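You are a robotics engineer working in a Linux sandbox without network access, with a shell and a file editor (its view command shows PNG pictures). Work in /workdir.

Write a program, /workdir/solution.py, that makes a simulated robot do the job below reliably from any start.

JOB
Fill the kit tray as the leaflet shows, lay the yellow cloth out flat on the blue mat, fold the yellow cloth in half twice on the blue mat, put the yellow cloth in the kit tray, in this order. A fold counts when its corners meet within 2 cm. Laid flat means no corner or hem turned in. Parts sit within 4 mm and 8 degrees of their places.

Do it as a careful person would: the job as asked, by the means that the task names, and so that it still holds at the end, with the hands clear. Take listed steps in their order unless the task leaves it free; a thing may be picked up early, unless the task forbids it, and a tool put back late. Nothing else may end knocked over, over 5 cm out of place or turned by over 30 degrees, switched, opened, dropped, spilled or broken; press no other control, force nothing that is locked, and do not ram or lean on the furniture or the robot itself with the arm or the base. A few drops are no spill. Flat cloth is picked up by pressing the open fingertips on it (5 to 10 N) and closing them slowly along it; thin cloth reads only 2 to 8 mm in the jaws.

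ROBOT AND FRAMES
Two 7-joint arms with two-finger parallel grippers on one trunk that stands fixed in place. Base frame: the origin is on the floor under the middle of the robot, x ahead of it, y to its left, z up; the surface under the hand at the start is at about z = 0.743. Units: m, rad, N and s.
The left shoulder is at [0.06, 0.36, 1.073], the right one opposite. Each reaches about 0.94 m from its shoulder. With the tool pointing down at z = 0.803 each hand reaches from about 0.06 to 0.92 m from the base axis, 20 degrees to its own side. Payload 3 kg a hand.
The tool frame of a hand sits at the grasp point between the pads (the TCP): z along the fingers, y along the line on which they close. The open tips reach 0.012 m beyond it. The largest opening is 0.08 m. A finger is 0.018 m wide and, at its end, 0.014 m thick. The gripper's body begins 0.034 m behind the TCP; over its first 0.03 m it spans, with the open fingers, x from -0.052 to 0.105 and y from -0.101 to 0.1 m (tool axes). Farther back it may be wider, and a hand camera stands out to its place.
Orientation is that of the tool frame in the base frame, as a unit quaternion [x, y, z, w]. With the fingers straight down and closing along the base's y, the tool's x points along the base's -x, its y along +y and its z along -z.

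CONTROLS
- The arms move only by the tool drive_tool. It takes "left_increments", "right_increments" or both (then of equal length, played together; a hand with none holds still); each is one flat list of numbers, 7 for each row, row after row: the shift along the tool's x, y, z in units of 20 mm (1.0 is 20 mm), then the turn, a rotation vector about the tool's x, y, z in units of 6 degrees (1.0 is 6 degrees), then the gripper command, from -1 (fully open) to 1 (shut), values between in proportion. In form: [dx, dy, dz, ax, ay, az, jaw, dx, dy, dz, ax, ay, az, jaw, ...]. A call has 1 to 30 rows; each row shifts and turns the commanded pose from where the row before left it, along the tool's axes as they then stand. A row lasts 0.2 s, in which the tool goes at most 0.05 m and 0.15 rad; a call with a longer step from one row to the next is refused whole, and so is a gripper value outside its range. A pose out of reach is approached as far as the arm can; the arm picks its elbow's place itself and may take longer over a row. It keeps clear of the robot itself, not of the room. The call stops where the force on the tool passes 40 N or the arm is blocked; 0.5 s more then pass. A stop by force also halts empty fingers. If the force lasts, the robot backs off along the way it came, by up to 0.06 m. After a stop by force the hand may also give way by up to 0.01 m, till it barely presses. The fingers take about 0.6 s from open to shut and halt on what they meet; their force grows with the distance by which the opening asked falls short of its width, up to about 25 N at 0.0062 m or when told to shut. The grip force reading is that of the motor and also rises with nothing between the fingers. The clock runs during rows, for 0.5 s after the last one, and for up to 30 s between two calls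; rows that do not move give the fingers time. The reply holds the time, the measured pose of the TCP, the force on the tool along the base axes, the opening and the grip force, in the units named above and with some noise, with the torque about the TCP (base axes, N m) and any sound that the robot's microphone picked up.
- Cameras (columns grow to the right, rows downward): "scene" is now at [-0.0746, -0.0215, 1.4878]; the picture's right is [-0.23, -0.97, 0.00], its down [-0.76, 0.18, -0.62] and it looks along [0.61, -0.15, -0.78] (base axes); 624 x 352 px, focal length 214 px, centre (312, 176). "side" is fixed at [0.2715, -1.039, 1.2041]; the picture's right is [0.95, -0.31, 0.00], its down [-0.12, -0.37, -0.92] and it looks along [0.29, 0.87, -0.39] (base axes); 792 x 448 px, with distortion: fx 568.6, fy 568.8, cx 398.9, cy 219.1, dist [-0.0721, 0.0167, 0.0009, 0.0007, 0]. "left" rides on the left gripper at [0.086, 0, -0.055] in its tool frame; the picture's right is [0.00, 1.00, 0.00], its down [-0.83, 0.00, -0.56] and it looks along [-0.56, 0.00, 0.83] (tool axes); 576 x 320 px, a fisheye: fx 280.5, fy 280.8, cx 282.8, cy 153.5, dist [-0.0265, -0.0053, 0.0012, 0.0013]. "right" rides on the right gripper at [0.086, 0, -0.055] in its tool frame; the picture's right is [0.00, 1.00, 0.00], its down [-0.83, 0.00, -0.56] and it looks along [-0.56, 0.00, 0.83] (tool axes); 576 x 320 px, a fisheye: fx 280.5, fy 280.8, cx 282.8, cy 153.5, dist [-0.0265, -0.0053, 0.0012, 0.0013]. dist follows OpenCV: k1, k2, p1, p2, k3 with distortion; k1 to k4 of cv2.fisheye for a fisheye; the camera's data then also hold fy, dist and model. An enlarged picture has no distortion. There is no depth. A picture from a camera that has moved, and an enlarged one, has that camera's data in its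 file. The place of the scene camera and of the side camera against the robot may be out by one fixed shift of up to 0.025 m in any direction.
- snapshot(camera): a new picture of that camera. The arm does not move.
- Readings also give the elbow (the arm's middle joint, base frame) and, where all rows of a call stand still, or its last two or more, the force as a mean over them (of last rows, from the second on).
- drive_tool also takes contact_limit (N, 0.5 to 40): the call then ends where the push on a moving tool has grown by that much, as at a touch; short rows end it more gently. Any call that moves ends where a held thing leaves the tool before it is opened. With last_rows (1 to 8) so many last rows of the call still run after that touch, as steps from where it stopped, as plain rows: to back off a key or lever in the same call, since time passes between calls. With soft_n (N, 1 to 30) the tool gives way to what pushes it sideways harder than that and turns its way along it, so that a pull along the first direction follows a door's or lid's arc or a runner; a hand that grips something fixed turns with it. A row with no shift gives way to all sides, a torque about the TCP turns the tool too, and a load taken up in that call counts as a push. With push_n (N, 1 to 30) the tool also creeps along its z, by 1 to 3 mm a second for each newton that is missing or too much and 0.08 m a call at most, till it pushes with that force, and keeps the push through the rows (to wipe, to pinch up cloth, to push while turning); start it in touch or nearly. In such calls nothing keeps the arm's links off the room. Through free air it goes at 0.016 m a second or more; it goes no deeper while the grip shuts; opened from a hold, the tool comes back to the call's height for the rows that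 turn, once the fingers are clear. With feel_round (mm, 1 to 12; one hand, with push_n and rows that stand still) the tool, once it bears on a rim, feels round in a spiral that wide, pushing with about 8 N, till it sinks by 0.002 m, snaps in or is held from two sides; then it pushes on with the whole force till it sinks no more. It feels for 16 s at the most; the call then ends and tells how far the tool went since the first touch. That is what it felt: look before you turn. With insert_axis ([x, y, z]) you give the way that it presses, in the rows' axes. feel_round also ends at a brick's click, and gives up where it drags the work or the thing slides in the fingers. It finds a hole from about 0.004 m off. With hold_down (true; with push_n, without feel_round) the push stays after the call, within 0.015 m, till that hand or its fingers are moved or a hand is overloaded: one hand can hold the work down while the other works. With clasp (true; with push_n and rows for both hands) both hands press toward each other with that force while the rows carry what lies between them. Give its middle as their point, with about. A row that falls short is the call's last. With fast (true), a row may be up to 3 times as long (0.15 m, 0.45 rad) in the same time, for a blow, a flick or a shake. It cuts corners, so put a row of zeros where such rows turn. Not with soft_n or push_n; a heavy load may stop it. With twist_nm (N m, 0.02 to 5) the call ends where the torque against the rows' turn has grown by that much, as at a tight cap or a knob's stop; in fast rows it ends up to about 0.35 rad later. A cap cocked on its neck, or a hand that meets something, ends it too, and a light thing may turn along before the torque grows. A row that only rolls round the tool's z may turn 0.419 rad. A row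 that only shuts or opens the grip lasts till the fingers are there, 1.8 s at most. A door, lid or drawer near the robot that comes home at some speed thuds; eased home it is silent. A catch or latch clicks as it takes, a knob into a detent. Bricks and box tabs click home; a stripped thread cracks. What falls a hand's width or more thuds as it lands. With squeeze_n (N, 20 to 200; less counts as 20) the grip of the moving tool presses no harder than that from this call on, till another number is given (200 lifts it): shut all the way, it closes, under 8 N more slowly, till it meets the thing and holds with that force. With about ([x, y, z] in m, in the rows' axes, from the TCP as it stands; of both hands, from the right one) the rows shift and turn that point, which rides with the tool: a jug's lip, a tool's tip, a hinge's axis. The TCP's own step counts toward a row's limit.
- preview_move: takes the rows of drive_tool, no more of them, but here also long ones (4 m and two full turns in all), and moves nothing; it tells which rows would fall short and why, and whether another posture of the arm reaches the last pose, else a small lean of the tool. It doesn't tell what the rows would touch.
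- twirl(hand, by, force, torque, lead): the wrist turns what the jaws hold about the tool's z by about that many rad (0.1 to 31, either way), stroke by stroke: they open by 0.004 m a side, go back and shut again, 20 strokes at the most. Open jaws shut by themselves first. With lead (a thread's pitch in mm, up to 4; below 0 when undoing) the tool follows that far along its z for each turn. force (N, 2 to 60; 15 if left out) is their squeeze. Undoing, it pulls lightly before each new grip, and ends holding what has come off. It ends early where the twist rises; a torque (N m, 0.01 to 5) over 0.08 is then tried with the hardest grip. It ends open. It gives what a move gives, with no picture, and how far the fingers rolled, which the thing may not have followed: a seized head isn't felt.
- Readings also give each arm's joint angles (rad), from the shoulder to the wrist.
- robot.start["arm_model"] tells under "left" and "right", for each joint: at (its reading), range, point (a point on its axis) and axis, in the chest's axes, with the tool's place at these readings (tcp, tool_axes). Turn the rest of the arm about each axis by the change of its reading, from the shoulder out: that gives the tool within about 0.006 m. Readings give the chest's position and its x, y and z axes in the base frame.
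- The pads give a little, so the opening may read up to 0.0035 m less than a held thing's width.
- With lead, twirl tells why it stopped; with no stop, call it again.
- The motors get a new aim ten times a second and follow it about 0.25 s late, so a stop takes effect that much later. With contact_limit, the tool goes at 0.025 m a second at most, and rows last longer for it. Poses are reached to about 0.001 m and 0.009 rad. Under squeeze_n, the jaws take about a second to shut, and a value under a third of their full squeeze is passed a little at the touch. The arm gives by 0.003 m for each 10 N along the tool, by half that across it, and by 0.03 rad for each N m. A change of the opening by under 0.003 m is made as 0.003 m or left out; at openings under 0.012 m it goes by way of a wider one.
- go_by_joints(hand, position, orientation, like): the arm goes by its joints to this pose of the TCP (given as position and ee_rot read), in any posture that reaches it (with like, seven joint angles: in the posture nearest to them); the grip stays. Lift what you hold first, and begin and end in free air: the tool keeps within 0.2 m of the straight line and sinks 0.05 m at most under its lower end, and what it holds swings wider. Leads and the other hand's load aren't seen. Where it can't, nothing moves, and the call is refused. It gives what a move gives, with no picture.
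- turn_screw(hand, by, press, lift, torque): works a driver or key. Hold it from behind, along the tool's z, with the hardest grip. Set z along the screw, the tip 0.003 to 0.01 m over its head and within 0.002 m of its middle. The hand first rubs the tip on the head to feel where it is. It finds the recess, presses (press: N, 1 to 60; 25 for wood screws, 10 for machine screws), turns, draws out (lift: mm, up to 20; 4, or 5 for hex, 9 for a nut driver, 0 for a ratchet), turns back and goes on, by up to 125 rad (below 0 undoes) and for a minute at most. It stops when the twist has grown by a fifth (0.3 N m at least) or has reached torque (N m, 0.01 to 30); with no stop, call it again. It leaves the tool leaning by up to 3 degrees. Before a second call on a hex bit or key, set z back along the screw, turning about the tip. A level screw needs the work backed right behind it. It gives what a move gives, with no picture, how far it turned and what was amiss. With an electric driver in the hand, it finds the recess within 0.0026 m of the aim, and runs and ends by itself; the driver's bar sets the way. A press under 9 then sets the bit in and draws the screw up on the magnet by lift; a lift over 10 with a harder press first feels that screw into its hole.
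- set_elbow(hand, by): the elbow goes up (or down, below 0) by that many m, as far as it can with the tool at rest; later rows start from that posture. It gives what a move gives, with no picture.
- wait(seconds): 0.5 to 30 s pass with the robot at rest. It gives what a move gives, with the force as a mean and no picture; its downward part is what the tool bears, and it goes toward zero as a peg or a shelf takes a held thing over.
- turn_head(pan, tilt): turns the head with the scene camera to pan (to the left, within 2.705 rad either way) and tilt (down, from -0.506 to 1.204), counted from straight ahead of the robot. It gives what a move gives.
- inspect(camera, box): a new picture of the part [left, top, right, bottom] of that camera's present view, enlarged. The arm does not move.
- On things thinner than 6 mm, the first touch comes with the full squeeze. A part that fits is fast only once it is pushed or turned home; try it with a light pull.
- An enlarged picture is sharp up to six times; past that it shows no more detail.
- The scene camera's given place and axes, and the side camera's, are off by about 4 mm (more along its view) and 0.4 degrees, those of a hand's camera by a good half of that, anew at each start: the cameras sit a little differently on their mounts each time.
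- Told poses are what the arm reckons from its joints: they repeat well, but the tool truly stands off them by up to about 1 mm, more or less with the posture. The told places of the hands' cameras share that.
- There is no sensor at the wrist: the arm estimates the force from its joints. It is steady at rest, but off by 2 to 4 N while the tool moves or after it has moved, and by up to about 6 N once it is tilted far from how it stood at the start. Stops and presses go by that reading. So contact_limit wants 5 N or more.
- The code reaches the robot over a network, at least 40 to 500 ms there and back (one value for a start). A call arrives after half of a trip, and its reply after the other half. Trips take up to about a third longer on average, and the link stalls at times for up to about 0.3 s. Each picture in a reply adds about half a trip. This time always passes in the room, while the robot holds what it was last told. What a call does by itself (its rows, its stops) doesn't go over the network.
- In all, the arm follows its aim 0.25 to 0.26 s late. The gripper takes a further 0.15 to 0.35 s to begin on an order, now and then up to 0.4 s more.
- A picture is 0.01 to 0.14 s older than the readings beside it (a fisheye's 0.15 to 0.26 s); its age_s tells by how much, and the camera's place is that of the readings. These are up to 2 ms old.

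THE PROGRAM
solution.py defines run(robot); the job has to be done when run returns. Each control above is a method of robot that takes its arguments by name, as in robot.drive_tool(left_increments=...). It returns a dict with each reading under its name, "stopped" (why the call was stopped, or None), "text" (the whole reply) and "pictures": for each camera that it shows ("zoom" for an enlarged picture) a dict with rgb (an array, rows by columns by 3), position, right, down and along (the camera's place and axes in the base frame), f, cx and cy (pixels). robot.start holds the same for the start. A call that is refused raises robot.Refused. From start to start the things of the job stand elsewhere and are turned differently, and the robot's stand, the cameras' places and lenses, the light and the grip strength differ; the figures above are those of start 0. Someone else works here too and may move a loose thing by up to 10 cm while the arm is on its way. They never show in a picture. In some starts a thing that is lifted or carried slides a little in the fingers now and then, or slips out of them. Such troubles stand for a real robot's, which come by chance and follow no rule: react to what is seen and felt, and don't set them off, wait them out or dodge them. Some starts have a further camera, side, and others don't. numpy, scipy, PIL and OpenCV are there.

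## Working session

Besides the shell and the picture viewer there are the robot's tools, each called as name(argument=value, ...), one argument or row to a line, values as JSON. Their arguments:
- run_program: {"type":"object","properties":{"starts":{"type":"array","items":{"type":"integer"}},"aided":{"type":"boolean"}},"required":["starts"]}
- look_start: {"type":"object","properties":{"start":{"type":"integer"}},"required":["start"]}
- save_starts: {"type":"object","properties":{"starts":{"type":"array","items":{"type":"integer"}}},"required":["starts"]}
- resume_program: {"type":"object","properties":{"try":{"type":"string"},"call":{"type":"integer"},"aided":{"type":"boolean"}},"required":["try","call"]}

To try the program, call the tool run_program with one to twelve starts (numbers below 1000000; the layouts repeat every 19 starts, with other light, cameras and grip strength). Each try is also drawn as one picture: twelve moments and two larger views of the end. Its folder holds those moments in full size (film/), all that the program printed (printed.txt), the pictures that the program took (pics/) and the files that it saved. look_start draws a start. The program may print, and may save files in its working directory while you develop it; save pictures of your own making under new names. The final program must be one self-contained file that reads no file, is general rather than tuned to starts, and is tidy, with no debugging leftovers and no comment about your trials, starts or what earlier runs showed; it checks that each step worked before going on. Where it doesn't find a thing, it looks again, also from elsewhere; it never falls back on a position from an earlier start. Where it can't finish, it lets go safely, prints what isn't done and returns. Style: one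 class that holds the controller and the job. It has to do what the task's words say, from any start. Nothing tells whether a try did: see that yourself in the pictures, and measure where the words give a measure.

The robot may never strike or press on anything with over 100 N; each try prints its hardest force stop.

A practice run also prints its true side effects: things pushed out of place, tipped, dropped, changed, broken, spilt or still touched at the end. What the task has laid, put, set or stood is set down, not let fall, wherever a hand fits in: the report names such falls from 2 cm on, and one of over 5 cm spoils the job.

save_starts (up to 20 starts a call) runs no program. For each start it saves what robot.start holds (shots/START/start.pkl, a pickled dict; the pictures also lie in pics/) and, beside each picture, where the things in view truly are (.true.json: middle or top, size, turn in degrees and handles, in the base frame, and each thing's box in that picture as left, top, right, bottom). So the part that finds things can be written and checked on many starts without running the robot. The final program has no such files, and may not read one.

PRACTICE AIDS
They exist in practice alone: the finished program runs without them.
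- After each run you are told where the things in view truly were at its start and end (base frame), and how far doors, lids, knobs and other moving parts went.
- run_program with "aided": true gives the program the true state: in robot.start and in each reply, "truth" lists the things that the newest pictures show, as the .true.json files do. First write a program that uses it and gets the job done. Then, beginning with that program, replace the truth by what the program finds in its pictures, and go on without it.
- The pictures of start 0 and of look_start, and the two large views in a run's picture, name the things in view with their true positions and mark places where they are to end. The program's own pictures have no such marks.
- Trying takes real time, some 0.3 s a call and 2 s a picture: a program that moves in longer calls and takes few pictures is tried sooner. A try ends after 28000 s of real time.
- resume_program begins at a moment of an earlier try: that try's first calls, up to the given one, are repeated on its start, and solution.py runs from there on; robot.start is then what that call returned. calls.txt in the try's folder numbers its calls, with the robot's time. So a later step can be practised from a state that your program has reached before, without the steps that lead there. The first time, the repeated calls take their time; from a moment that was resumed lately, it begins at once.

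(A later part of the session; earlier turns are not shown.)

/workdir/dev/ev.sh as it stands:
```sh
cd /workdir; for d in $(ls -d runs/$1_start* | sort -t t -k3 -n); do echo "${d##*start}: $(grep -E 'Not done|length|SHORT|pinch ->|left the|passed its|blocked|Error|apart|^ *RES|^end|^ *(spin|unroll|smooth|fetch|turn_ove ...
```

View /workdir/dev/m.png

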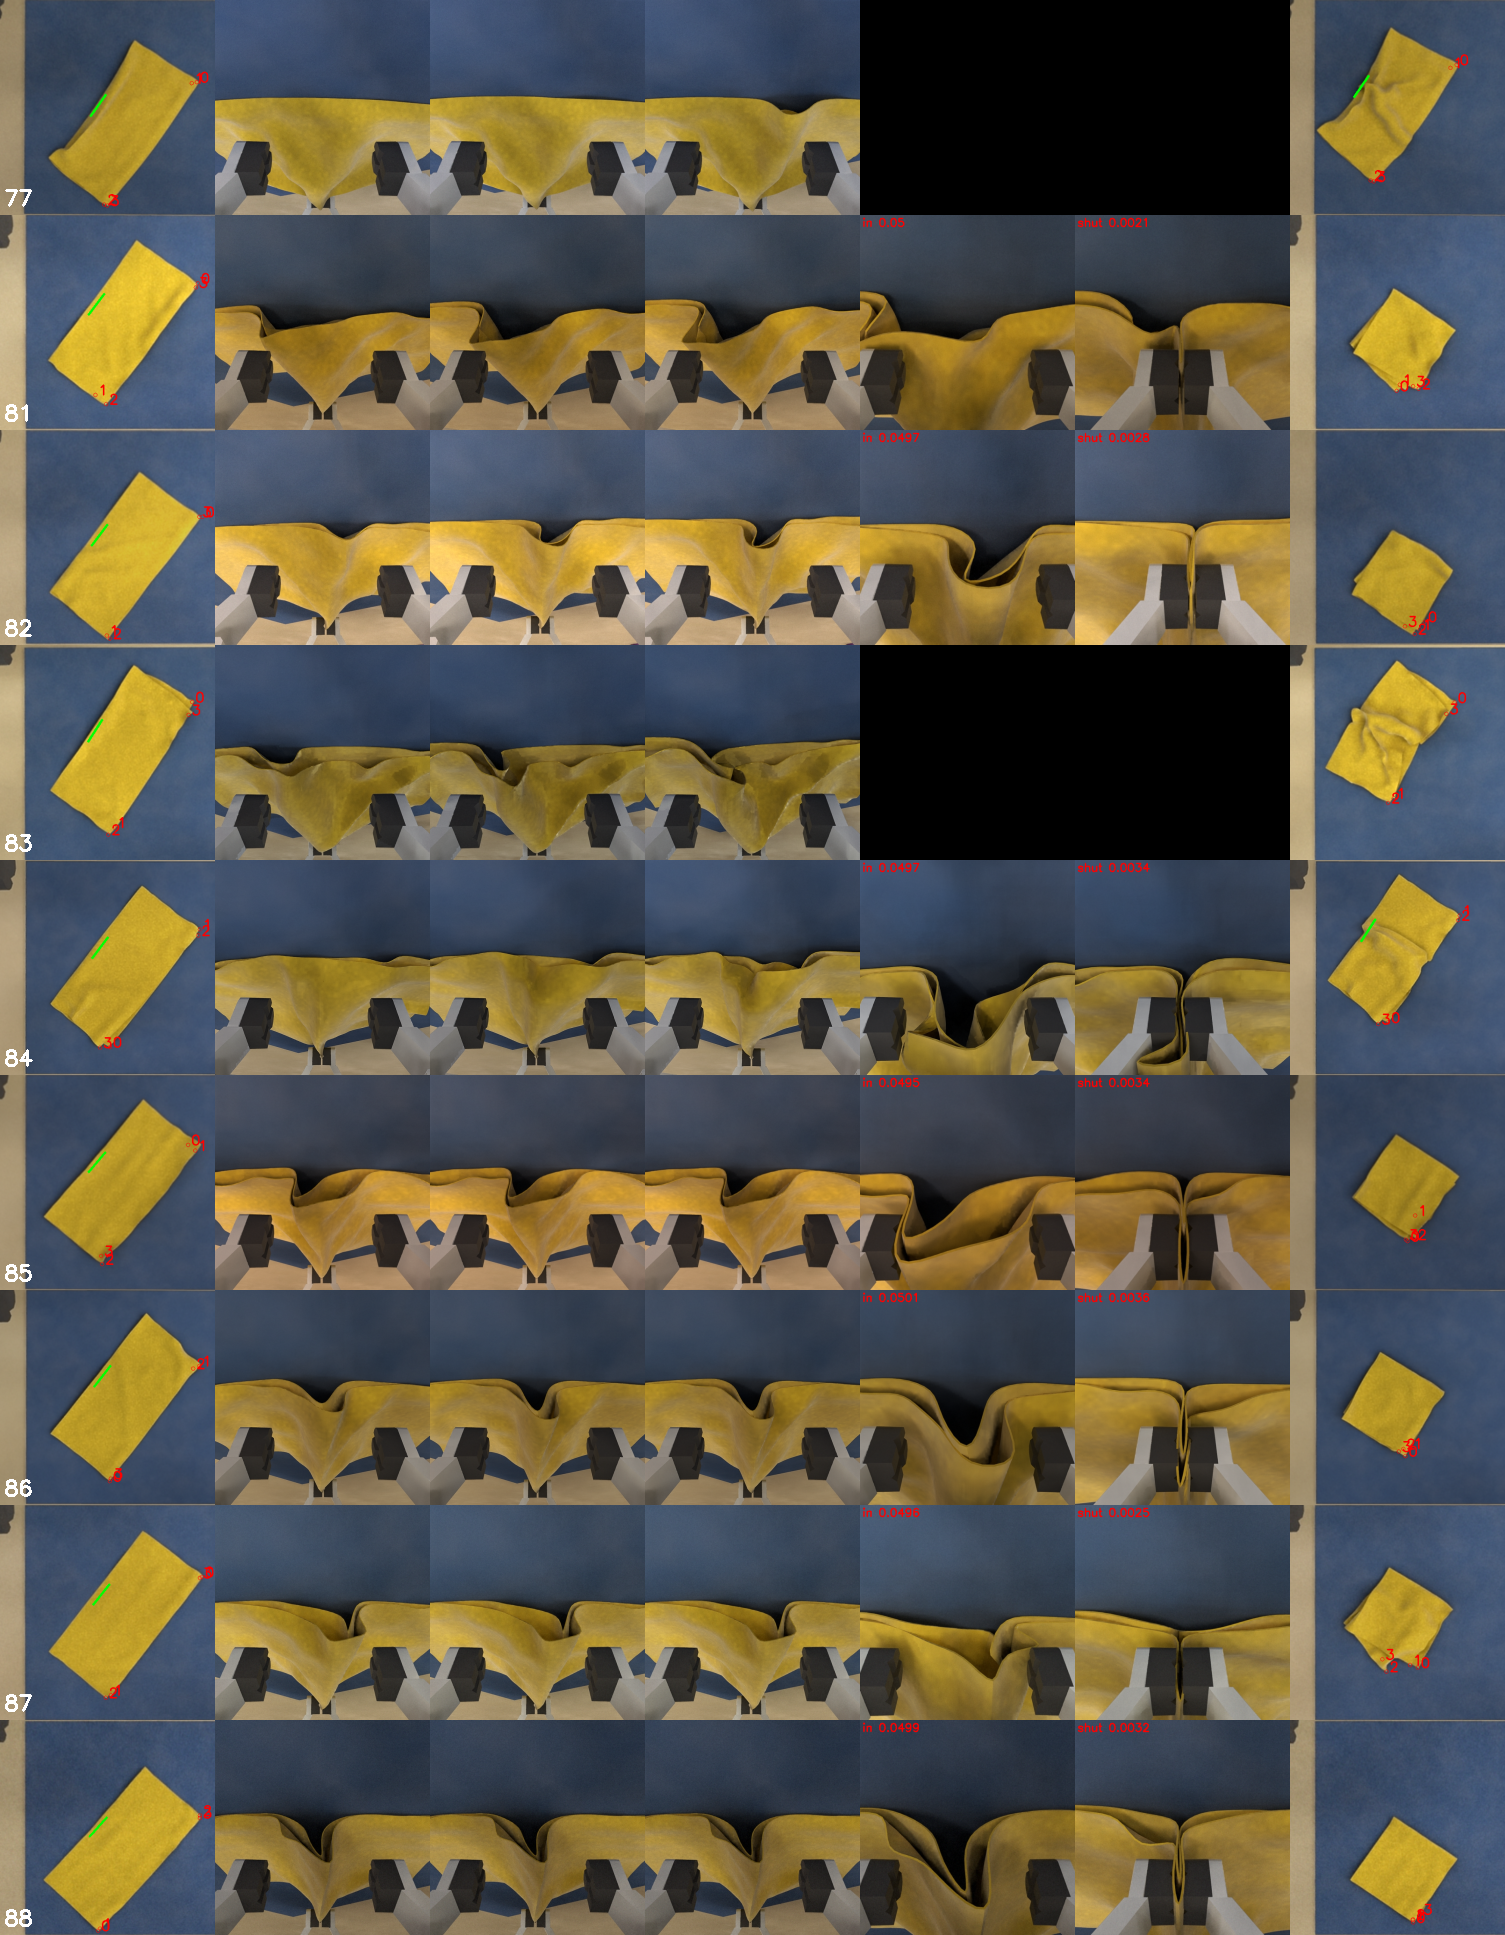

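```bash
cd /workdir; ls -la --time-style=+%H:%M dev/*.py | awk '{print $6,$5,$7}' | sort | tr '\n' ';'; echo; grep -n "def fold\b\|def fold(\|def second_fold\|def first_fold\|def fold_over" dev/*.py | cut -c1-150; ls runs | sed 's/_start.*//' | uniq -c | awk '$1>1{printf "%s(%s) ",$2,$1}'; ls -ld --time-style=+%H:%M runs/* | awk '{print $6,$7}' | sed 's/_start.*//; s/runs\///' | uniq -f1 | awk 'NR%6==0' | tr '\n' ';'
```

```text
00:52 16996 dev/fb.py;01:11 162 dev/d3.py;01:11 26679 dev/cloth_old4.py;01:11 32779 dev/job_old4.py;02:13 6221 dev/chook.py;02:30 29470 dev/cloth_old5.py;02:44 2737 dev/st.py;03:22 930 dev/folds.py;04:02 623 dev/views.py;04:04 29619 dev/cloth_old6.py;04:04 33270 dev/job_old6.py;04:04 532 dev/pm.py;04:06 1970 dev/bal.py;04:06 555 dev/d2.py;04:43 30215 dev/cloth_old7.py;05:04 1098 dev/an2.py;06:12 30907 dev/cloth_old8.py;06:24 1633 dev/z.py;06:32 717 dev/d5.py;07:28 970 dev/f2v.py;07:34 31259 dev/cloth_old9.py;07:47 1219 dev/av.py;07:49 650 dev/lf.py;07:57 33879 dev/job.py;08:13 1136 dev/d6.py;08:13 2823 dev/ed.py;08:13 2950 dev/fx.py;08:30 4512 dev/y.py;08:35 33030 dev/cloth_old10.py;08:35 33677 dev/cloth.py;08:35 4645 dev/d4.py;15:14 358 dev/mont.py;15:14 579 dev/summ.py;15:17 1579 dev/e1.py;15:20 1458 dev/e2.py;15:27 2402 dev/e3.py;15:36 1538 dev/e4.py;15:44 1715 dev/e5.py;15:50 1263 dev/e6.py;15:57 1581 dev/e7.py;16:02 1633 dev/e8.py;16:04 1334 dev/e9.py;16:08 1346 dev/e10.py;16:16 1104 dev/e11.py;16:22 908 dev/e12.py;16:25 1300 dev/e13.py;16:29 2193 dev/e14.py;16:34 850 dev/e15.py;16:39 1626 dev/e16.py;16:46 15499 dev/base.py;16:46 935 dev/e17.py;16:57 1111 dev/e18.py;17:00 1294 dev/rack.py;17:02 809 dev/crops.py;17:02 818 dev/tile.py;17:05 1438 dev/chroma.py;17:07 948 dev/t1.py;17:08 1011 dev/t2.py;17:10 2425 dev/hook.py;17:19 749 dev/d1.py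;17:34 1000 dev/sheet.py;20:07 1859 dev/chain.py;20:10 17265 dev/cloth_old.py;21:18 971 dev/foldsheet.py;21:20 2157 dev/an1.py;21:46 21865 dev/cloth_old2.py;21:46 857 dev/row.py;22:05 1133 dev/unf.py;22:06 1405 dev/t3.py;22:09 1505 dev/top.py;22:59 1184 dev/zoomv.py;23:10 567 dev/tiles.py;23:35 25206 dev/cloth_old3.py;23:50 224 dev/vs.py;
dev/cloth.py:475:    def first_fold(self, outline):
dev/cloth.py:495:    def second_fold(self, outline):
dev/cloth_old.py:283:    def fold(self, outline, turn, direction, inset, lean, jaws=0.045):
dev/cloth_old10.py:476:    def first_fold(self, outline):
dev/cloth_old10.py:496:    def second_fold(self, outline):
dev/cloth_old2.py:347:    def fold(self, number):
dev/cloth_old3.py:383:    def fold_over(self, grips, targets, layers):
dev/cloth_old3.py:394:    def first_fold(self, outline):
dev/cloth_old3.py:404:    def second_fold(self, outline):
dev/cloth_old3.py:412:    def fold(self, number):
dev/cloth_old4.py:400:    def fold_over(self, grips, targets, layers):
dev/cloth_old4.py:411:    def first_fold(self, outline):
dev/cloth_old4.py:421:    def second_fold(self, outline):
dev/cloth_old4.py:429:    def fold(self, number):
dev/cloth_old5.py:439:    def first_fold(self, outline):
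dev/cloth_old5.py:459:    def second_fold(self, outline):
dev/cloth_old6.py:448:    def first_fold(self, outline):
dev/cloth_old6.py:458:    def second_fold(self, outline):
dev/cloth_old7.py:466:    def first_fold(self, outline):
dev/cloth_old7.py:476:    def second_fold(self, outline):
dev/cloth_old8.py:466:    def first_fold(self, outline):
dev/cloth_old8.py:476:    def second_fold(self, outline):
dev/cloth_old9.py:469:    def first_fold(self, outline):
dev/cloth_old9.py:479:    def second_fold(self, outline):
dev/ed.py:34:def first_fold(J,o):
dev/ed.py:38:def second_fold(J,o):
dev/fx.py:35:def first_fold(J,o):
dev/fx.py:39:def second_fold(J,o):
004(4) 005(5) 020(2) 021(2) 023(6) 024(8) 025(12) 026(8) 032(8) 038(12) 046(6) 047(6) 048(12) 096(12) 104(12) 128(12) 144(12) 15:49 007;16:19 013;16:51 019;17:58 025;18:46 031;20:28 037;21:42 043;23:04 049;23:38 055;23:53 061;00:15 067;00:42 073;01:29 079;01:48 085;02:19 091;03:28 097;04:00 103;05:15 109;05:47 115;06:07 121;06:34 127;07:53 133;08:19 139;
```

```bash
cd /workdir; sh dev/ev.sh 128 | sed -E 's/.*(flat [0-9.]+ [0-9]+ [0-9]+ t [0-9]+ c [0-9]+ p  f1)/\1/' | cut -c1-260; for s in $(ls -d runs/128_start*); do echo $s $(grep -E "RES f[123]" $s/log.txt | awk '{print $2,$4,$5}' | tr '\n' ' '); done
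```

```text
flat 0.98 287 406 t 1159 c 515 p  f1 T [10, 18] c 531 p SHORT  f2 F [48] c 559  f1 F [2, 2] c 561 p  f2 F [184] c 588  f1 F [71, 75] c 588  Not done: lay out, fold and stow the cloth; check the tray (time). 
flat 0.97 285 408 t 857 c 404 p  f1 T [4, 4] c 420 p SHORT  f2 F [72] c 447  f1 F [18, 43] c 447 unfold p L0.307 p L0.296 p L0.309 p A251-292T p A144-185F turn_over3 p A234-248F unroll1 unroll3 turn_over3 p A234-247T unroll2 turn_over3 p A239-246F unroll1 unro
flat 0.97 288 409 t 816 c 406 p  f1 T [3, 3] c 422 p SHORT  f2 T [12] c 451 p  f3 T [10] c 471  done t 956 
flat 0.98 289 407 t 524 c 261 p  f1 T [3, 8] c 277 p  f2 F [85] c 305  f1 F [6, 8] c 305 p  f2 F [162] c 333  f1 F [24, 38] c 333 unfold p L0.308 p L0.342 p A281-330F unfold p L0.338 p A267-308T p A178-196T unfold p L0.240 p L0.252 p L0.271 p L0.216 p L0.285 p
69: LOST SHORT SHORT SHORT SHORT SHORT SHORT SHORT SHORT SHORT SHORT SHORT SHORT SHORT SHORT SHORT SHORT SHORT SHORT SHORT SHORT SHORT SHORT SHORT SHORT SHORT SHORT SHORT SHORT SHORT SHORT SHORT SHORT SHORT SHORT SHORT SHORT SHORT SHORT SHORT SHORT SHORT SHORT
flat 0.98 286 405 t 1480 c 648 p  f1 T [7, 18] c 664 p  f2 F [96] c 691  f1 F [52, 54] c 691  Not done: lay out, fold and stow the cloth; check the tray (time). 
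flat 0.99 280 404 t 1108 c 498 p  f1 T [8, 16] c 514 p BLOCK  f2 F [285] c 537  f1 F [6, 16] c 537 pF[0.0]  f2 F [280] c 555  f1 F [6, 16] c 555 pF[0.0]  f2 F [274] c 573  f1 F [6, 16] c 573 pF[0.0]  f2 F [262] c 591  f1 F [5, 16] c 591 p  Not done: lay out, f
flat 0.97 282 398 t 1306 c 585 p  f1 T [13, 31] c 601  Not done: lay out, fold and stow the cloth; check the tray (time). 
flat 0.98 289 410 t 1352 c 557 p  f1 T [6, 9] c 575 p  f2 F [75] c 603  f1 F [4, 40] c 603  Not done: lay out, fold and stow the cloth; check the tray (time). 
flat 0.97 291 409 t 1052 c 464 p  f1 T [6, 7] c 480 p  f2 F [46] c 508  f1 F [3, 9] c 510 p  f2 F [177] c 537  f1 F [40, 77] c 537 unfold p L0.258 p L0.282 p L0.266 p L0.215 p L0.233 p L0.234  Not done: lay out, fold and stow the cloth; check the tray (time). 
flat 0.96 289 408 t 954 c 451 p  f1 T [1, 10] c 467 p  f2 F [43] c 495  f1 F [11, 11] c 497 p  f2 F [203] c 524  f1 F [12, 57] c 524 unfold p L0.159 p L0.229 p L0.339 p A281-313T p A146-168T  Not done: lay out, fold and stow the cloth; check the tray (time). 
flat 0.95 277 390 t 1355 c 594 p  f1 F [17, 21] c 610 p SHORT  f2 F [143] c 639  f1 F [21, 59] c 639  Not done: lay out, fold and stow the cloth; check the tray (time). 
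runs/128_start65 f1 [7, 22] f2 [40] c f1 [9, 20] f2 [48] c f1 [12, 16] f2 [103] c f1 [23, 46] f1 [10, 18] f2 [48] c f1 [2, 2] f2 [184] c f1 [71, 75]
runs/128_start66 f1 [4, 4] f2 [72] c f1 [18, 43]
runs/128_start67 f1 [7, 8] f2 [38] c f1 [0, 4] f2 [181] c f1 [9, 82] f1 [3, 3] f2 [12] c f3 [10] c
runs/128_start68 f1 [3, 8] f2 [85] c f1 [6, 8] f2 [162] c f1 [24, 38]
runs/128_start69
runs/128_start70 f1 [3, 10] f2 [21] c f1 [7, 18] f2 [96] c f1 [52, 54]
runs/128_start71 f1 [8, 16] f2 [285] c f1 [6, 16] f2 [280] c f1 [6, 16] f2 [274] c f1 [6, 16] f2 [262] c f1 [5, 16]
runs/128_start72 f1 [5, 10] f2 [115] c f1 [15, 16] f2 [101] c f1 [15, 33] f1 [13, 31]
runs/128_start73 f1 [6, 9] f2 [75] c f1 [4, 40]
runs/128_start74 f1 [6, 7] f2 [46] c f1 [3, 9] f2 [177] c f1 [40, 77]
runs/128_start75 f1 [1, 10] f2 [43] c f1 [11, 11] f2 [203] c f1 [12, 57]
runs/128_start76 f1 [6, 8] f2 [15] c f1 [17, 21] f2 [143] c f1 [21, 59]
```

```bash
cd /workdir; sed -n 385,450p dev/cloth_old4.py; grep -n "^ARC\|^OVER\|^FOLD\|^DRAPE\|^NIP\|^BITE\|^STROKE" dev/job_old4.py; sed -n 435,485p dev/cloth_old5.py; for r in 048 096 104; do for s in $(ls -d runs/${r}_start*); do echo $s $(grep -E "RES (f[123]|F[12])" $s/log.txt | cut -c1-60 | awk '{print $2,$4,$5}' | tr '\n' ' '); done; done
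```

```text
                self.fetch(outline)
            self.put_down()
        raise LookupError('the cloth could not be laid flat')

    # ------------------------------------------------------------------ folding and stowing

    def is_folded(self, outline, folds):
        """Whether the outline is that of the cloth after so many folds with corners that meet."""
        if folds == 0:
            return self.is_flat(outline)
        width, length = sorted(cv2.minAreaRect(np.float32(outline))[1])
        full = self.share(outline) * SIDE ** 2 / (width * length)
        print('folded', folds, round(width, 4), round(length, 4), round(full, 3), np.round(self.square(outline)[1] * 1000), np.round(self.sides(self.square(outline)[0]) * 1000))
        return 0.135 < width < 0.162 and full > 0.88 and (0.275 < length < 0.312 if folds == 1 else length < 0.165)

    def fold_over(self, grips, targets, layers):
        """Takes the cloth by a hem at the grips, carries it over in an arc and lays it down at the targets."""
        forward = self.unit(sum(targets[hand] - grips[hand][0] for hand in grips))
        if not self.bite(grips, forward):
            return
        legs = [{hand: dict(at=[*spot + share * (targets[hand] - spot),
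                                TOUCH + 0.004 * layers + rise * np.linalg.norm(targets[hand] - spot)], roll=0)
                 for hand, (spot, _) in grips.items()} for share, rise in ARC]
        if self.move(*legs, step=0.02, rest=1) and self.holds_cloth(*grips):
            self.land(forward, THICKNESS[layers])

    def first_fold(self, outline):
        """Lays the far hem on the near one with both hands."""
        near_right, far_right, far_left, near_left = self.square(outline)[0]
        along, back = self.unit(far_left - far_right), self.unit(near_right + near_left - far_right - far_left)
        right, left = far_right + 0.02 * along + BITE * back, far_left - 0.02 * along + BITE * back
        middle = (near_right + near_left) / 2 - HEM[1] * back
        apart = np.linalg.norm(left - right)
        half = self.unit(near_left - near_right) * np.clip(np.linalg.norm(near_left - near_right) - 0.038, apart, apart + 0.012) / 2
        self.fold_over(self.across(right, left), {'right': middle - half, 'left': middle + half}, 1)

    def second_fold(self, outline):
        """Lays the far end of the strip on the near one, with the right hand at its open side."""
        near_right, far_right, far_left, near_left = self.square(outline)[0]
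        back = self.unit(near_right + near_left - far_right - far_left)
        along, ahead = self.unit(far_left - far_right), self.unit(near_left - near_right)
        grip, target = far_right + 0.026 * along + BITE * back, near_right + 0.015 * ahead - HEM[2] * back
        self.fold_over(self.across(grip, grip + 0.112 * along), {'right': target, 'left': target + 0.112 * ahead}, 2)

    def fold(self, number):
        for _ in range(3):
            outline = self.find_cloth()
            if self.is_folded(outline, number):
                return True
            if not self.is_folded(outline, number - 1):
                return False
            (self.first_fold, self.second_fold)[number - 1](outline)
            self.put_down()
        return False

    def unpinch(self):
        """Presses the pleat between the jaws down and draws it flat again."""
        self.move({'right': dict(at=[*self.aim['right'][0][:2], TOUCH + 0.005])}, step=0.01)
        self.move({'right': {}, 'rows': 5}, {'right': dict(jaws=0.08), 'rows': 8}, rest=5, push_n=5)
        self.move({'right': self.raised('right', 0.85)}, step=0.02)

    def stow(self, outline):
        """Pinches all four layers at their open end and lays the folded cloth in the free part of the tray."""
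        near_right, far_right, far_left, near_left = points = self.square(outline)[0]
        ahead = self.unit(far_right + far_left - near_right - near_left)
        spot = near_right + 0.033 * ahead + 0.064 * self.heading(self.angle(ahead) + 90)
30:BITE, HEM, TILT = 0.039, {1: 0.04, 2: 0.032}, 1.2
32:STROKE = ((0.005, 0), (0.02, 0.005), (0.032, 0.002))
33:ARC = ((0.09, 0.08), (0.25, 0.25), (0.5, 0.38), (0.8, 0.25), (0.96, 0.07), (1, 0.01))
            self.move(*[leg(end - back * forward, rise) for back, rise in DRAPE[1:]])
            self.debug('down')
        return self.holds_cloth(*hands)

    def first_fold(self, outline):
        """Pinches the flat cloth along its middle line with both hands, so that its halves come to hang face to face."""
        near_right, far_right, far_left, near_left = self.square(outline)[0]
        right, left = (near_right + far_right) / 2, (near_left + far_left) / 2
        along, forward = self.unit(left - right), self.heading(STRIP_TURN + 90)
        if self.pinch(self.across(right + 0.03 * along, left - 0.03 * along, PLEAT)):
            end = np.array([np.clip(self.mat[0], 0.49, 0.62), self.mat[1]]) + 0.05 * forward
            if self.drape(HANDS, end, forward, STRIP_TURN + 180 - self.angle(along)):
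                self.land(HANDS, forward, 2)

    def crease(self, spots, yaw):
        """Pinches up a ridge at one spot after the other, so that the lower layer comes to follow the upper one."""
        if self.touch({'right': (spots[0], yaw, PLEAT)}):
            for spot in [*spots[1:], spots[-1]]:
                self.move({'right': {}, 'rows': 4}, {'right': dict(jaws=0.0), 'rows': 5}, rest=4, push_n=10)
                self.debug('crease')
                self.move({'right': self.raised('right', TOUCH + 0.003)}, {'right': dict(jaws=PLEAT), 'rows': 3},
                          {'right': self.raised('right', TOUCH + 0.008), 'rows': 2}, {'right': dict(at=[*spot, TOUCH + 0.008])},
                          {'right': dict(at=[*spot, TOUCH + 0.0025]), 'rows': 2}, step=0.015)

    def second_fold(self, outline):
        """Does the same across the strip, after creasing it from its closed side."""
        near_right, far_right, far_left, near_left = self.square(outline, STRIP_TURN)[0]
        right, left = (near_right + far_right) / 2, (near_left + far_left) / 2
        along = self.heading(self.angle(far_right + far_left - near_right - near_left) + 90)
        spot = (right + left) / 2 + (np.linalg.norm(left - right) / 2 - 0.014) * along
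        for insets in ((0, 0.037, 0.075), (0.05, 0.075, 0.097)):
            self.crease(spot - np.outer(insets, along), self.angle(along))
            if self.pinch(self.across(spot - 0.112 * along, spot, PLEAT, PLEAT - 0.01), 10) and self.width('right') > 0.0026:
                end = np.array([np.clip(self.mat[0] + 0.03, 0.53, 0.62), max(self.mat[1], -0.14)])
                if self.drape(HANDS, end, self.heading(STRIP_TURN), STRIP_TURN + 90 - self.angle(along)):
                    self.move({hand: dict(at=[*self.aim[hand][0][:2], TOUCH + 0.004]) for hand in HANDS})
                    self.release(*HANDS, jaws=0.02)
                return
            self.move({hand: dict(at=[*self.aim[hand][0][:2], TOUCH + 0.003]) for hand in HANDS}, step=0.015)
            self.put_down()
            self.use('right')

    def stow(self, outline):
        """Takes the folded cloth by its ridge and draws it over the rim into the free part of the tray."""
        near_right, far_right, far_left, near_left = self.square(outline, STRIP_TURN)[0]
        ahead = self.angle(far_left - far_right) - 90
        inward, forward = -self.heading(ahead), self.heading(self.tray_turn - 90)
        if self.bite({'right': ((far_right + far_left) / 2 + BITE * inward, ahead + 90, BITE + 0.013)}, inward, 0.009):
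            end = self.tray + CLOTH_PLACE * self.heading(self.tray_turn) + 0.028 * forward
            if self.drape(['right'], end, forward, self.tray_turn - 90 - ahead):
                self.land(['right'], forward, 5, 0.024)
runs/048_start19
runs/048_start20
runs/048_start21 F1 -42 17 f1 [8, 13] F2 -34 63 f2 205 c
runs/048_start22 F1 -37 20 f1 [9, 24] F2 -27 65 f2 201 c
runs/048_start26 F1 -36 22 f1 [21, 25] F2 -33 44 f2 47 c F1 -39 15 f1 [20, 27] F2 -39 49 f2 44 c
runs/048_start28
runs/048_start30 F1 -38 13 f1 [10, 15] F2 -28 70 f2 198 c
runs/048_start32 F1 -36 21 f1 [12, 16] F2 -38 64 f2 29 c
runs/048_start33
runs/048_start34 F1 -30 24 f1 [16, 17] F2 -41 50 f2 33 c
runs/048_start35
runs/048_start36
runs/096_start38
runs/096_start39 f1 [7, 12] f2 [138] c f1 [9, 90]
runs/096_start40 f1 [12, 32] f1 [13, 14] f2 [104] c f1 [41, 49]
runs/096_start41 f1 [1, 3] f2 [17] c f3 [10] c
runs/096_start42
runs/096_start43 f1 [12, 21] f2 [101] c f1 [33, 39]
runs/096_start44
runs/096_start45 f1 [3, 7] f2 [80] c f1 [7, 28]
runs/096_start46 f1 [4, 20] f2 [67] c f1 [12, 23] f2 [209] c f1 [53, 112]
runs/096_start47
runs/096_start48 f1 [13, 13] f1 [17, 25] f2 [172] c f1 [38, 54]
runs/096_start49 f1 [12, 18] f2 [172] c f1 [40, 47]
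runs/104_start50
runs/104_start51 f1 [17, 35]
runs/104_start52 f1 [15, 20]
runs/104_start53
runs/104_start54 f1 [12, 20]
runs/104_start55 f1 [9, 31]
runs/104_start56 f1 [2, 5]
runs/104_start57 f1 [20, 22]
runs/104_start58 f1 [21, 43]
runs/104_start59 f1 [5, 7]
runs/104_start60
runs/104_start64 f1 [4, 6]
```

```bash
cd /workdir; for r in $(ls runs | awk -F_ '$1>=49 && $1<=103 && $1!=96'); do echo $r $(grep -hE "RES" runs/$r/log.txt | cut -c1-60 | sed 's/RES//; s/ c [0-9]*//' | tr '\n' ';' | tr -s ' ' | cut -c1-190); done
```

```text
049_start9 start 409 -88 z0 | 402 -75 z2 | 414 174 z11 | 417 205 z; [[ 0.40344578 -0.08232281]; z 0.7572 [1.0, -1.1, 0.0]; F2 d0.012 -10 2 z0 | -11 2 z2 | 1 2 z11 | 1 0 z0; z 0.7569 [-1.7, -0.7, 4.4];
050_start9 F1 before -34 17 z12 | -37 -2 z0 | 37 31 z1 | 39 -20 z0; [0.0112, 0.004]; free 21 23 z6 | 28 10 z10 | 28 32 z1 | 40 -21 z0; True [11, 34, 253, 262, 286, 295] 46;
051_start32 F1 before -38 20 z7 | -33 -19 z0 | 36 25 z0 | 35 -25 z0; [0.0022, 0.0019]; free 29 17 z1 | 25 -18 z12 | 36 29 z0 | 37 -22 z0; True [12, 14, 276, 280, 289, 292] 46;
052_start32 F1 before -36 21 z7 | -32 -18 z0 | 26 19 z0 | 26 -19 z0; bitten 0 -4 z22 | -2 -16 z2 | 17 24 z0 | 25 -14 z0; down 1 -5 z26 | 1 -16 z3 | 23 21 z0 | 28 -13 z0; free 33 22 z0 | 30 -14 z12 | 24
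053_start32 start 388 65 z0 | 386 66 z12 | 402 -222 z0 | 411 -224 z; [2, 9, 287, 288, 289, 291]; True [1, 9, 288, 288, 290, 290] 12;
054_start32 F2 before -36 14 z0 | -33 23 z0 | 25 14 z0 | 25 16 z12; [0.0108, 0.005]; down 0 5 z7 | 1 18 z34 | 29 16 z0 | 28 19 z12; free 29 9 z16 | 30 27 z14 | 29 23 z0 | 28 30 z7; True [4, 4, 7, 14, 1
055_start32 F2 before -35 14 z0 | -33 23 z0 | 25 11 z0 | 25 13 z12; bitten -4 5 z0 | -10 20 z24 | 20 9 z0 | 19 10 z12; down 1 0 z5 | 1 18 z31 | 34 16 z0 | 34 19 z11; free 31 2 z12 | 40 24 z13 | 35 15 z
056_start32 start 376 -144 z0 | 376 -151 z5 | 372 -153 z13 | 379 -1; pressed 377 -148 z-1 | 376 -157 z0 | 373 -161 z1 | 376 ; free 377 -149 z0 | 376 -156 z4 | 373 -160 z10 | 378 -14; [5, 7, 9, 11, 16,
057_start32 start 376 -144 z0 | 376 -151 z5 | 372 -153 z13 | 379 -1; w 0.0026; bitten 380 -138 z0 | 387 -117 z30 | 374 -111 z34 | 379 ; hang 390 -300 z0 | 431 -210 z171 | 419 -202 z175 | 430 ; down 378
058_start32 w 0.0031; bitten 376 -123 z-1 | 380 -120 z15 | 379 -112 z27 | 377; hang 371 -262 z0 | 425 -221 z151 | 420 -194 z163 | 431 ; down 360 -330 z35 | 444 -459 z4 | 421 -445 z31 | 425 -4; free 392
059_start32 w 0.0492; bitten 380 -144 z-1 | 380 -151 z1 | 375 -151 z12 | 382 ; hang 377 -144 z0 | 376 -151 z5 | 373 -153 z13 | 382 -13; down 377 -144 z0 | 376 -151 z5 | 373 -153 z13 | 382 -13; free 377
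060_start32 w 0.0072; bitten 378 -170 z0 | 378 -177 z6 | 375 -179 z14 | 386 -; hang 499 -243 z0 | 512 -242 z1 | 518 -240 z0 | 526 -189; down 514 -305 z16 | 548 -307 z20 | 550 -305 z32 | 541 -; free 514
061_start32 slid 376 -144 z0 | 376 -151 z5 | 372 -153 z13 | 379 -13; [4, 7, 9, 13, 20, 23] 13; w 0.0041; bitten 403 -136 z19 | 405 -138 z25 | 403 -135 z41 | 387; down 430 -356 z1 | 430 -479 z1 | 435 -5
062_start32 call 9; slid 554 -59 z0 | 555 -54 z7 | 559 -50 z13 | 519 -85 z2; [5, 5, 10, 43, 47, 53] 13; w 0.0115; bitten 561 -60 z0 | 562 -55 z5 | 565 -48 z10 | 523 -79 ; down 555 -327 z1 | 561 -336 z1
063_start32 w 0.0034; bitten 378 -142 z0 | 378 -138 z14 | 375 -139 z20 | 383 ; w 0.0026; hang 382 -143 z0 | 382 -138 z15 | 369 -76 z23 | 401 -11; down 457 -286 z18 | 450 -280 z36 | 425 -445 z9 | 468 -4
064_start32 w 0.0041; bitten 371 -113 z0 | 369 -115 z11 | 362 -100 z15 | 373 ; w 0.0041; hang 368 -88 z90 | 367 -99 z96 | 355 -98 z114 | 375 -97; down 429 -459 z1 | 416 -456 z12 | 403 -438 z18 | 419 -4
065_start32 F2 before -35 14 z0 | -33 23 z0 | 25 11 z0 | 25 13 z12; pressed -39 8 z0 | -35 19 z3 | 24 10 z0 | 24 12 z12; bitright[0.0094] -5 6 z0 | -9 18 z22 | 21 11 z0 | 20; bitleft[0.0022] -4 6 z0 |
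066_start32 F2 before -35 14 z0 | -33 23 z0 | 38 10 z0 | 38 12 z12; pressed -38 10 z-1 | -35 20 z0 | 38 10 z0 | 38 12 z1; bitleft[0.0019, 0.0062] -27 8 z1 | 2 18 z0 | 36 5 z0; down -122 -97 z0 | -11 19
067_start32 F2 before -45 23 z0 | -43 32 z0 | 37 23 z0 | 37 25 z12; pressed -50 16 z0 | -46 27 z0 | 36 22 z0 | 36 24 z12; bitleft[0.0029, 0.0086] -6 9 z2 | 0 21 z16 | 32 20 z; down 2 8 z13 | 2 21 z18 |
068_start32 F2 before -45 41 z0 | -43 50 z0 | 38 41 z0 | 38 43 z12; pressed -48 40 z0 | -46 49 z0 | 38 41 z0 | 38 43 z12; bitright[0.0034] -23 25 z2 | -22 24 z26 | 33 41 z0 |; down -17 25 z18 | 0 34 z3
069_start32 before -44 -44 z0 | -45 -46 z12 | 34 -51 z0 | 36 -42 z0; bit 0.0101 -26 -30 z11 | 0 -18 z27 | 31 -52 z0 | 35 -42; down -161 -88 z0 | 6 -25 z28 | 32 -53 z0 | 35 -42 z0; free -155 -90 z0 | 52
070_start32 before -44 -52 z0 | -45 -54 z12 | 34 -58 z0 | 37 -49 z0; bit 0.0082 -27 -31 z18 | -6 -26 z33 | 30 -60 z0 | 35 -5; down -22 -40 z4 | -16 -28 z40 | 36 -59 z0 | 40 -50 z0; free 58 -42 z12 | 69
071_start32 F2 before -39 21 z0 | -37 30 z0 | 31 21 z0 | 31 23 z12; bit[0.0024, 0.0024] -1 16 z0 | -1 29 z26 | 27 20 z0 ; down 0 17 z6 | 2 30 z32 | 29 28 z0 | 28 30 z12; free 29 9 z17 | 33 27 z12 | 29
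072_start32 flat False [208, 267, 285, 271, 372, 356]; F1 before -36 19 z0 | -42 -19 z6 | 40 -12 z0 | 37 7 z0; bitten 2 18 z1 | -5 -18 z2 | 42 -12 z0 | 36 3 z0; down 1 17 z5 | 0 -17 z2 | 53 -12 z0 | 40
073_start32 flat True [288, 292, 281, 292, 406, 409]; F1 before -39 21 z7 | -36 -18 z0 | 39 19 z0 | 39 -19 z0; bitten 0 -3 z24 | -2 -18 z3 | 28 24 z0 | 38 -14 z0; down 0 -4 z28 | 1 -16 z5 | 30 24 z0 |
074_start32 flat 390 72 z0 | 678 88 z0 | 699 -192 z7 | 408 -219 z0; w [0.0019, 0.0019]; F pinched 412 73 z0 | 666 81 z0 | 660 -210 z5 | 431 -21; up 536 76 z0 | 557 63 z1 | 579 -208 z22 | 556 -204 z1; d
075_start32 spun 397 -135 z0 | 402 -135 z0 | 692 -137 z0 | 682 -150; pinched [0.0034, 0.0034] 431 -140 z0 | 434 -139 z0 | 66; up 501 -123 z31 | 502 -123 z32 | 511 -79 z8 | 516 -11; down 567 -135 z0 | 5
076_start33 jt left [0.48 0.44 1.12] dt 1.7 err [-0.5 0.2 0.6] [-; jt right [ 0.45 -0.45 1.08] dt 2.0 err [-0.1 -0.2 0.2; jt right [ 0.471 -0.1 1.169] dt 2.4 err [0.2 0.4 0.1; down 3.1 [0.321, -0.117,
077_start32 flat 1.0 292 414 t 460; f1 T [3, 4]; f2 F [37]; False;
078_start32 press w 0.0799 0.0797 long [0. 0. 0. 0.] across [1. 0. ; pinch 0.08 12 0 0 8 w 0.0079 0.0029 long [ 36. 31. -34; undone w 0.0799 0.0799 long [ 3. -1. -9. -4.] across [1; press w 0.0799 0.07
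079_start32 before w 0.0497 0.0797 long [-147. -149. 147. 146.] a; pinched w 0.0024 0.0029 long [-112. -119. 109. 108.] ; up 0.06 w 0.0024 0.0029 long [-89. -95. 83. 82.] acro; up 0.09 w 0.0024 0.0029
080_start32 before w 0.0497 0.0797 long [-147. -149. 148. 146.] a; w 0.06 w 0.06 0.0595 long [-136. -138. 137. 137.] acr; w 0.04 w 0.0401 0.0403 long [-126. -128. 128. 127.] a; w 0.02 w 0.0192 0.0199 l
081_start32 before w 0.0497 0.0797 long [-147. -149. 147. 146.] a; w 0.03 w 0.0293 0.03 long [-138. -139. 139. 138.] acr; w 0.015 w 0.0154 0.0144 long [-131. -137. 142. 131.] ; w 0.0 w 0.0041 0.0053 lo
082_start32 before w 0.0497 0.0797 long [-147. -149. 147. 146.] a; w 0.018 w 0.0178 0.018 long [-137. -141. 141. 139.] a; w 0.0 w 0.0026 0.0019 long [-131. -137. 140. 132.] ac; let go w 0.0127 0.012 lo
083_start32 before w 0.0497 0.0797 long [-147. -149. 148. 146.] a; left w 0.0029 0.0797 long [-135. -136. 139. 138.] acr; left up 0.015 w 0.0029 0.0797 long [-134. -136. 139. ; left up 0.03 w 0.0029 0.
084_start32 24 w 0.0223 0.0223 long [-119. -121. 119. 118.] acros; 0 w 0.0041 0.0034 long [-114. -123. 117. 116.] across; up w 0.0038 0.0034 long [-3. -6. -2. 7.] across [-137.; [2, 7, 9, 25, 26, 33] 2
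085_start32 24 w 0.0026 0.0245 long [-120. -129. 117. 115.] acros; 0 w 0.0026 0.0041 long [-117. -129. 104. 102.] across; up w 0.0026 0.0038 long [ -8. -7. -19. -11.] across [-; [17, 21, 22, 39, 43, 60
086_start32 24 w 0.0026 0.024 long [-112. -116. 125. 123.] across; 0 w 0.0026 0.0038 long [-102. -109. 117. 115.] across; up w 0.0026 0.0038 long [-12. -11. -10. -1.] across [-; [2, 7, 10, 11, 18, 21]
087_start32 left w 0.0034 0.0446 long [-143. -144. 145. 144.] acr; lifted w 0.0034 0.0446 long [-141. -141. 144. 142.] a; 26 w 0.0034 0.0262 long [-128. -131. 133. 133.] acros; 0 w 0.0034 0.0094 long [
088_start32 m0 w 0.0497 0.0029 long [-142. -144. 143. 143.] acros; m1 w 0.0497 0.0036 long [-133. -134. 136. 136.] acros; m2 w 0.0497 0.0029 long [-125. -128. 132. 131.] acros; 26 w 0.0259 0.0262 long
089_start32 f2 T [19]; tray [ 0.52882415 -0.4154973 ] 0.0 call 39; f3 T [34]; False True; end 420 -358 z8 | 425 -328 z6 | 430 -325 z4 | 426 -334 ;
090_start32 [6, 11, 70, 73, 74, 77] call 40; call 46;
091_start32 [21, 26, 39, 45, 59, 79] call 60; call 66;
092_start32 --- 0 0.042 0.025 0.035 9 lifted w 0.0031 0.0348 long [; up (0.005) w 0.0031 0.0048 long [ 29. 29. -26. -28.] a; undone w 0.0799 0.0799 long [-21. -20. -24. -24.] acros; --- -3 0.042 0.025
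093_start32 f2 [2, 2, 4, 8, 11, 12]; f3 [13, 80, 82, 94, 162, 173] False; end 391 -407 z1 | 533 -308 z48 | 520 -309 z51 | 449 -35;
094_start32 f3 [4, 17, 20, 23, 40, 43] True; end 435 -360 z5 | 450 -319 z8 | 446 -321 z5 | 440 -337 ;
095_start32 f3 [1, 2, 3, 3, 3, 5] True; end 411 -343 z5 | 411 -342 z4 | 408 -343 z4 | 412 -340 ;
097_start32 free corners [[ 471. -156.]; end [ 0.64073154 -0.08786759] 0.08977069705724716 (0.38; f2 [18, 33, 102, 117, 132, 149]; f2 495 -241 z0 | 525 -227 z1 | 627 -225 z5 | 642 -214 z;
098_start32 free corners [[451. -21.]; end [0.52516149 0.00769765] 0.20111915469169617 (0.1470; f2 [1, 19, 19, 25, 35, 36]; f2 466 -34 z3 | 465 -35 z3 | 464 1 z2 | 451 -21 z0;
099_start32 free corners [[459. -8.]; end [0.53090691 0.00779275] 0.12147504091262817 (0.1457; f2 [8, 20, 23, 25, 45, 48]; f2 472 -22 z2 | 484 -44 z1 | 463 0 z3 | 458 -7 z0;
100_start32 free corners [[484.0, 1.0], [481.0, 15.0]]; end [0.54278201 0.03649498] 0.01631198637187481 (0.1220; f2 [8, 17, 22, 24, 38, 41]; f2 473 49 z0 | 481 45 z0 | 471 25 z2 | 472 8 z0;
101_start32 f2 [3, 10, 12, 23, 31, 34]; f2 665 -211 z4 | 642 -209 z0 | 635 -201 z0 | 632 -202 z;
102_start32 b 381 -49 z0 | 383 -47 z0 | 634 -202 z0 | 631 -204 z2; -53 z0 | 385 -52 z0 | 640 -201 z0 | 639 -203 z1;
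103_start32 f2 [3, 8, 10, 15, 17, 18]; f2 15 -63 z3 | 2 -71 z0 | -1 -62 z0 | -3 -65 z0;
```

```bash
cd /workdir; sed -n 476,505p dev/cloth_old8.py; sed -n 458,480p dev/cloth_old6.py; for r in $(ls runs | awk -F_ '$1>=105 && $1<=138 && $1!=128'); do echo $r $(grep -hE "RES f[123]" runs/$r/log.txt | cut -c1-60 | sed 's/RES//; s/ c [0-9]*//' | tr '\n' ';' | tr -s ' ' | cut -c1-100); done; ls runs/139_start51 | head -30 | tr '\n' ' '; which gcc cc g++ clang; python3 -c "import mujoco" 
```

```text
    def second_fold(self, outline):
        """Does the same across the strip. A pinch takes both layers only at the closed side, so the left hand
        lifts that till they stand as one arch, and the right hand takes the arch at the open side."""
        near_right, far_right, far_left, near_left = self.square(outline, STRIP_TURN)[0]
        forward = self.unit(far_right + far_left - near_right - near_left)
        direction = self.angle(forward) + 90
        along = self.heading(direction)
        spot = (near_left + far_left) / 2 - EDGE * along

        def place(back, rise, **more):
            return dict(at=[*spot - back * along, TOUCH + rise], **more)

        self.travel('right', place(0.24, 0.17, yaw=direction, pitch=15, jaws=0.044))
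        if not (self.pinch({'left': (spot, direction - 180, 0.05)}, 0.018) and self.move(
                {'left': place(0.005, 0.048, pitch=12), 'right': place(0.15, 0.07, yaw=direction, pitch=15, roll=0)},
                {'right': place(0.122, 0.035)}, dict({'right': place(0.122, 0.0045)}, step=0.008), step=0.02, rest=1)):
            return
        self.debug('in')
        self.move({'right': dict(jaws=0.0), 'rows': 8}, rest=3)
        self.debug('shut')
        self.move({'left': place(0.005, 0.08, pitch=0), 'right': place(0.13, 0.078, pitch=0)}, step=0.015)
        end = np.array([np.clip(self.mat[0] + 0.03, 0.53, 0.62), max(self.mat[1], -0.14)])
        if self.holds_cloth(*HANDS) and self.drape(HANDS, end, forward, 0):
            self.land(HANDS, forward, 4)

    def stow(self, outline):
        """Takes the folded cloth by its closed edge and draws it over the rim into the tray."""
        self.find_tray()
        far_right, far_left = self.square(outline, STRIP_TURN)[0][1:3]
        yaw = self.angle(far_left - far_right)
    def second_fold(self, outline):
        """Does the same across the strip. The closed side is lifted first, so that the lower layer rises too."""
        near_right, far_right, far_left, near_left = self.square(outline, STRIP_TURN)[0]
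        right, left = (near_right + far_right) / 2, (near_left + far_left) / 2
        along = self.heading(self.angle(far_right + far_left - near_right - near_left) + 90)
        left = (right + left) / 2 + (np.linalg.norm(left - right) / 2 - 0.016) * along
        right = left - 0.112 * along
        if not self.touch(self.across(right, left, 0.035, 0.042)):
            return
        self.move({'right': self.raised('right', TOUCH + 0.014)})
        self.gather(['left'], 10)
        self.move({'left': self.raised('left', TOUCH + 0.025)}, step=0.015)
        self.move({'right': dict(at=[*right, TOUCH + 0.0025])}, step=0.004)
        self.gather(['right'])
        end = np.array([np.clip(self.mat[0] + 0.03, 0.53, 0.62), max(self.mat[1], -0.14)])
        if self.secure(HANDS, 0.006) and self.drape(HANDS, end, self.heading(STRIP_TURN), STRIP_TURN + 90 - self.angle(along)):
            self.move({hand: dict(at=[*self.aim[hand][0][:2], TOUCH + 0.004]) for hand in HANDS})
            self.release(*HANDS, jaws=0.02)

    def stow(self, outline):
        """Pushes the folded cloth's spine up to an arch, grips that and draws it over the rim into the tray."""
        self.find_tray()
        near_right, far_right, far_left, near_left = self.square(outline, STRIP_TURN)[0]
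105_start51 f1 T [8, 20]; f1 284 25 z0 | 295 3 z2 | 14 -6 z4 | -18 -8 z2; f2 T [16]; f2 2 273 z7 | 3 2 z0 | -1
106_start51 f1 T [19, 21]; f1 top 0.766; f1 -9 8 z0 | -4 3 z4 | -307 -22 z0 | -284 3 z22; f1 T [19, 19]; f2 T [
107_start51
108_start51 f1 T [2, 2]; f1 top 0.755;
109_start51 f2 T [100]; f2 top 0.771; f3 T [115];
110_start51 f2 T [21]; f2 top 0.771;
111_start51 f1 T [4, 6]; f1 top 0.757;
112_start51 f2 F [37]; f2 top 0.777;
113_start51 f2 T [16]; f2 top 0.76;
114_start51
115_start51 f2 F [53]; f2 top 0.769; f3 F [42];
116_start51 f2 T [14]; f2 top 0.758;
117_start51 f3 T [20];
118_start51 f3 T [50];
119_start51 f3 F [39];
120_start51 f3 T [20];
121_start51 f3 T [18];
122_start51 f3 T [20]; f3 T [19]; f3 T [6];
123_start51 f2 T [10]; f2 top 0.758; f3 T [21];
124_start51 f3 T [21];
125_start51 f3 T [10];
126_start51 f3 T [29];
127_start51 f1 F [283, 288];
129_start51
130_start51 f2 T [19];
131_start51 f2 T [15];
132_start51
133_start51
134_start51
135_start51 f2 T [19];
136_start51
137_start51
138_start51
calls.txt film film.png log.txt o01.pkl o02.pkl o03.pkl pics printed.txt s01.png s02.png s03.png s04.png solution.py v01.png v02.png v03.png which: no gcc in (/usr/local/sbin:/usr/local/bin:/usr/sbin:/usr/bin:/sbin:/bin)
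which: no cc in (/usr/local/sbin:/usr/local/bin:/usr/sbin:/usr/bin:/sbin:/bin)
which: no g++ in (/usr/local/sbin:/usr/local/bin:/usr/sbin:/usr/bin:/sbin:/bin)
which: no clang in (/usr/local/sbin:/usr/local/bin:/usr/sbin:/usr/bin:/sbin:/bin)
```

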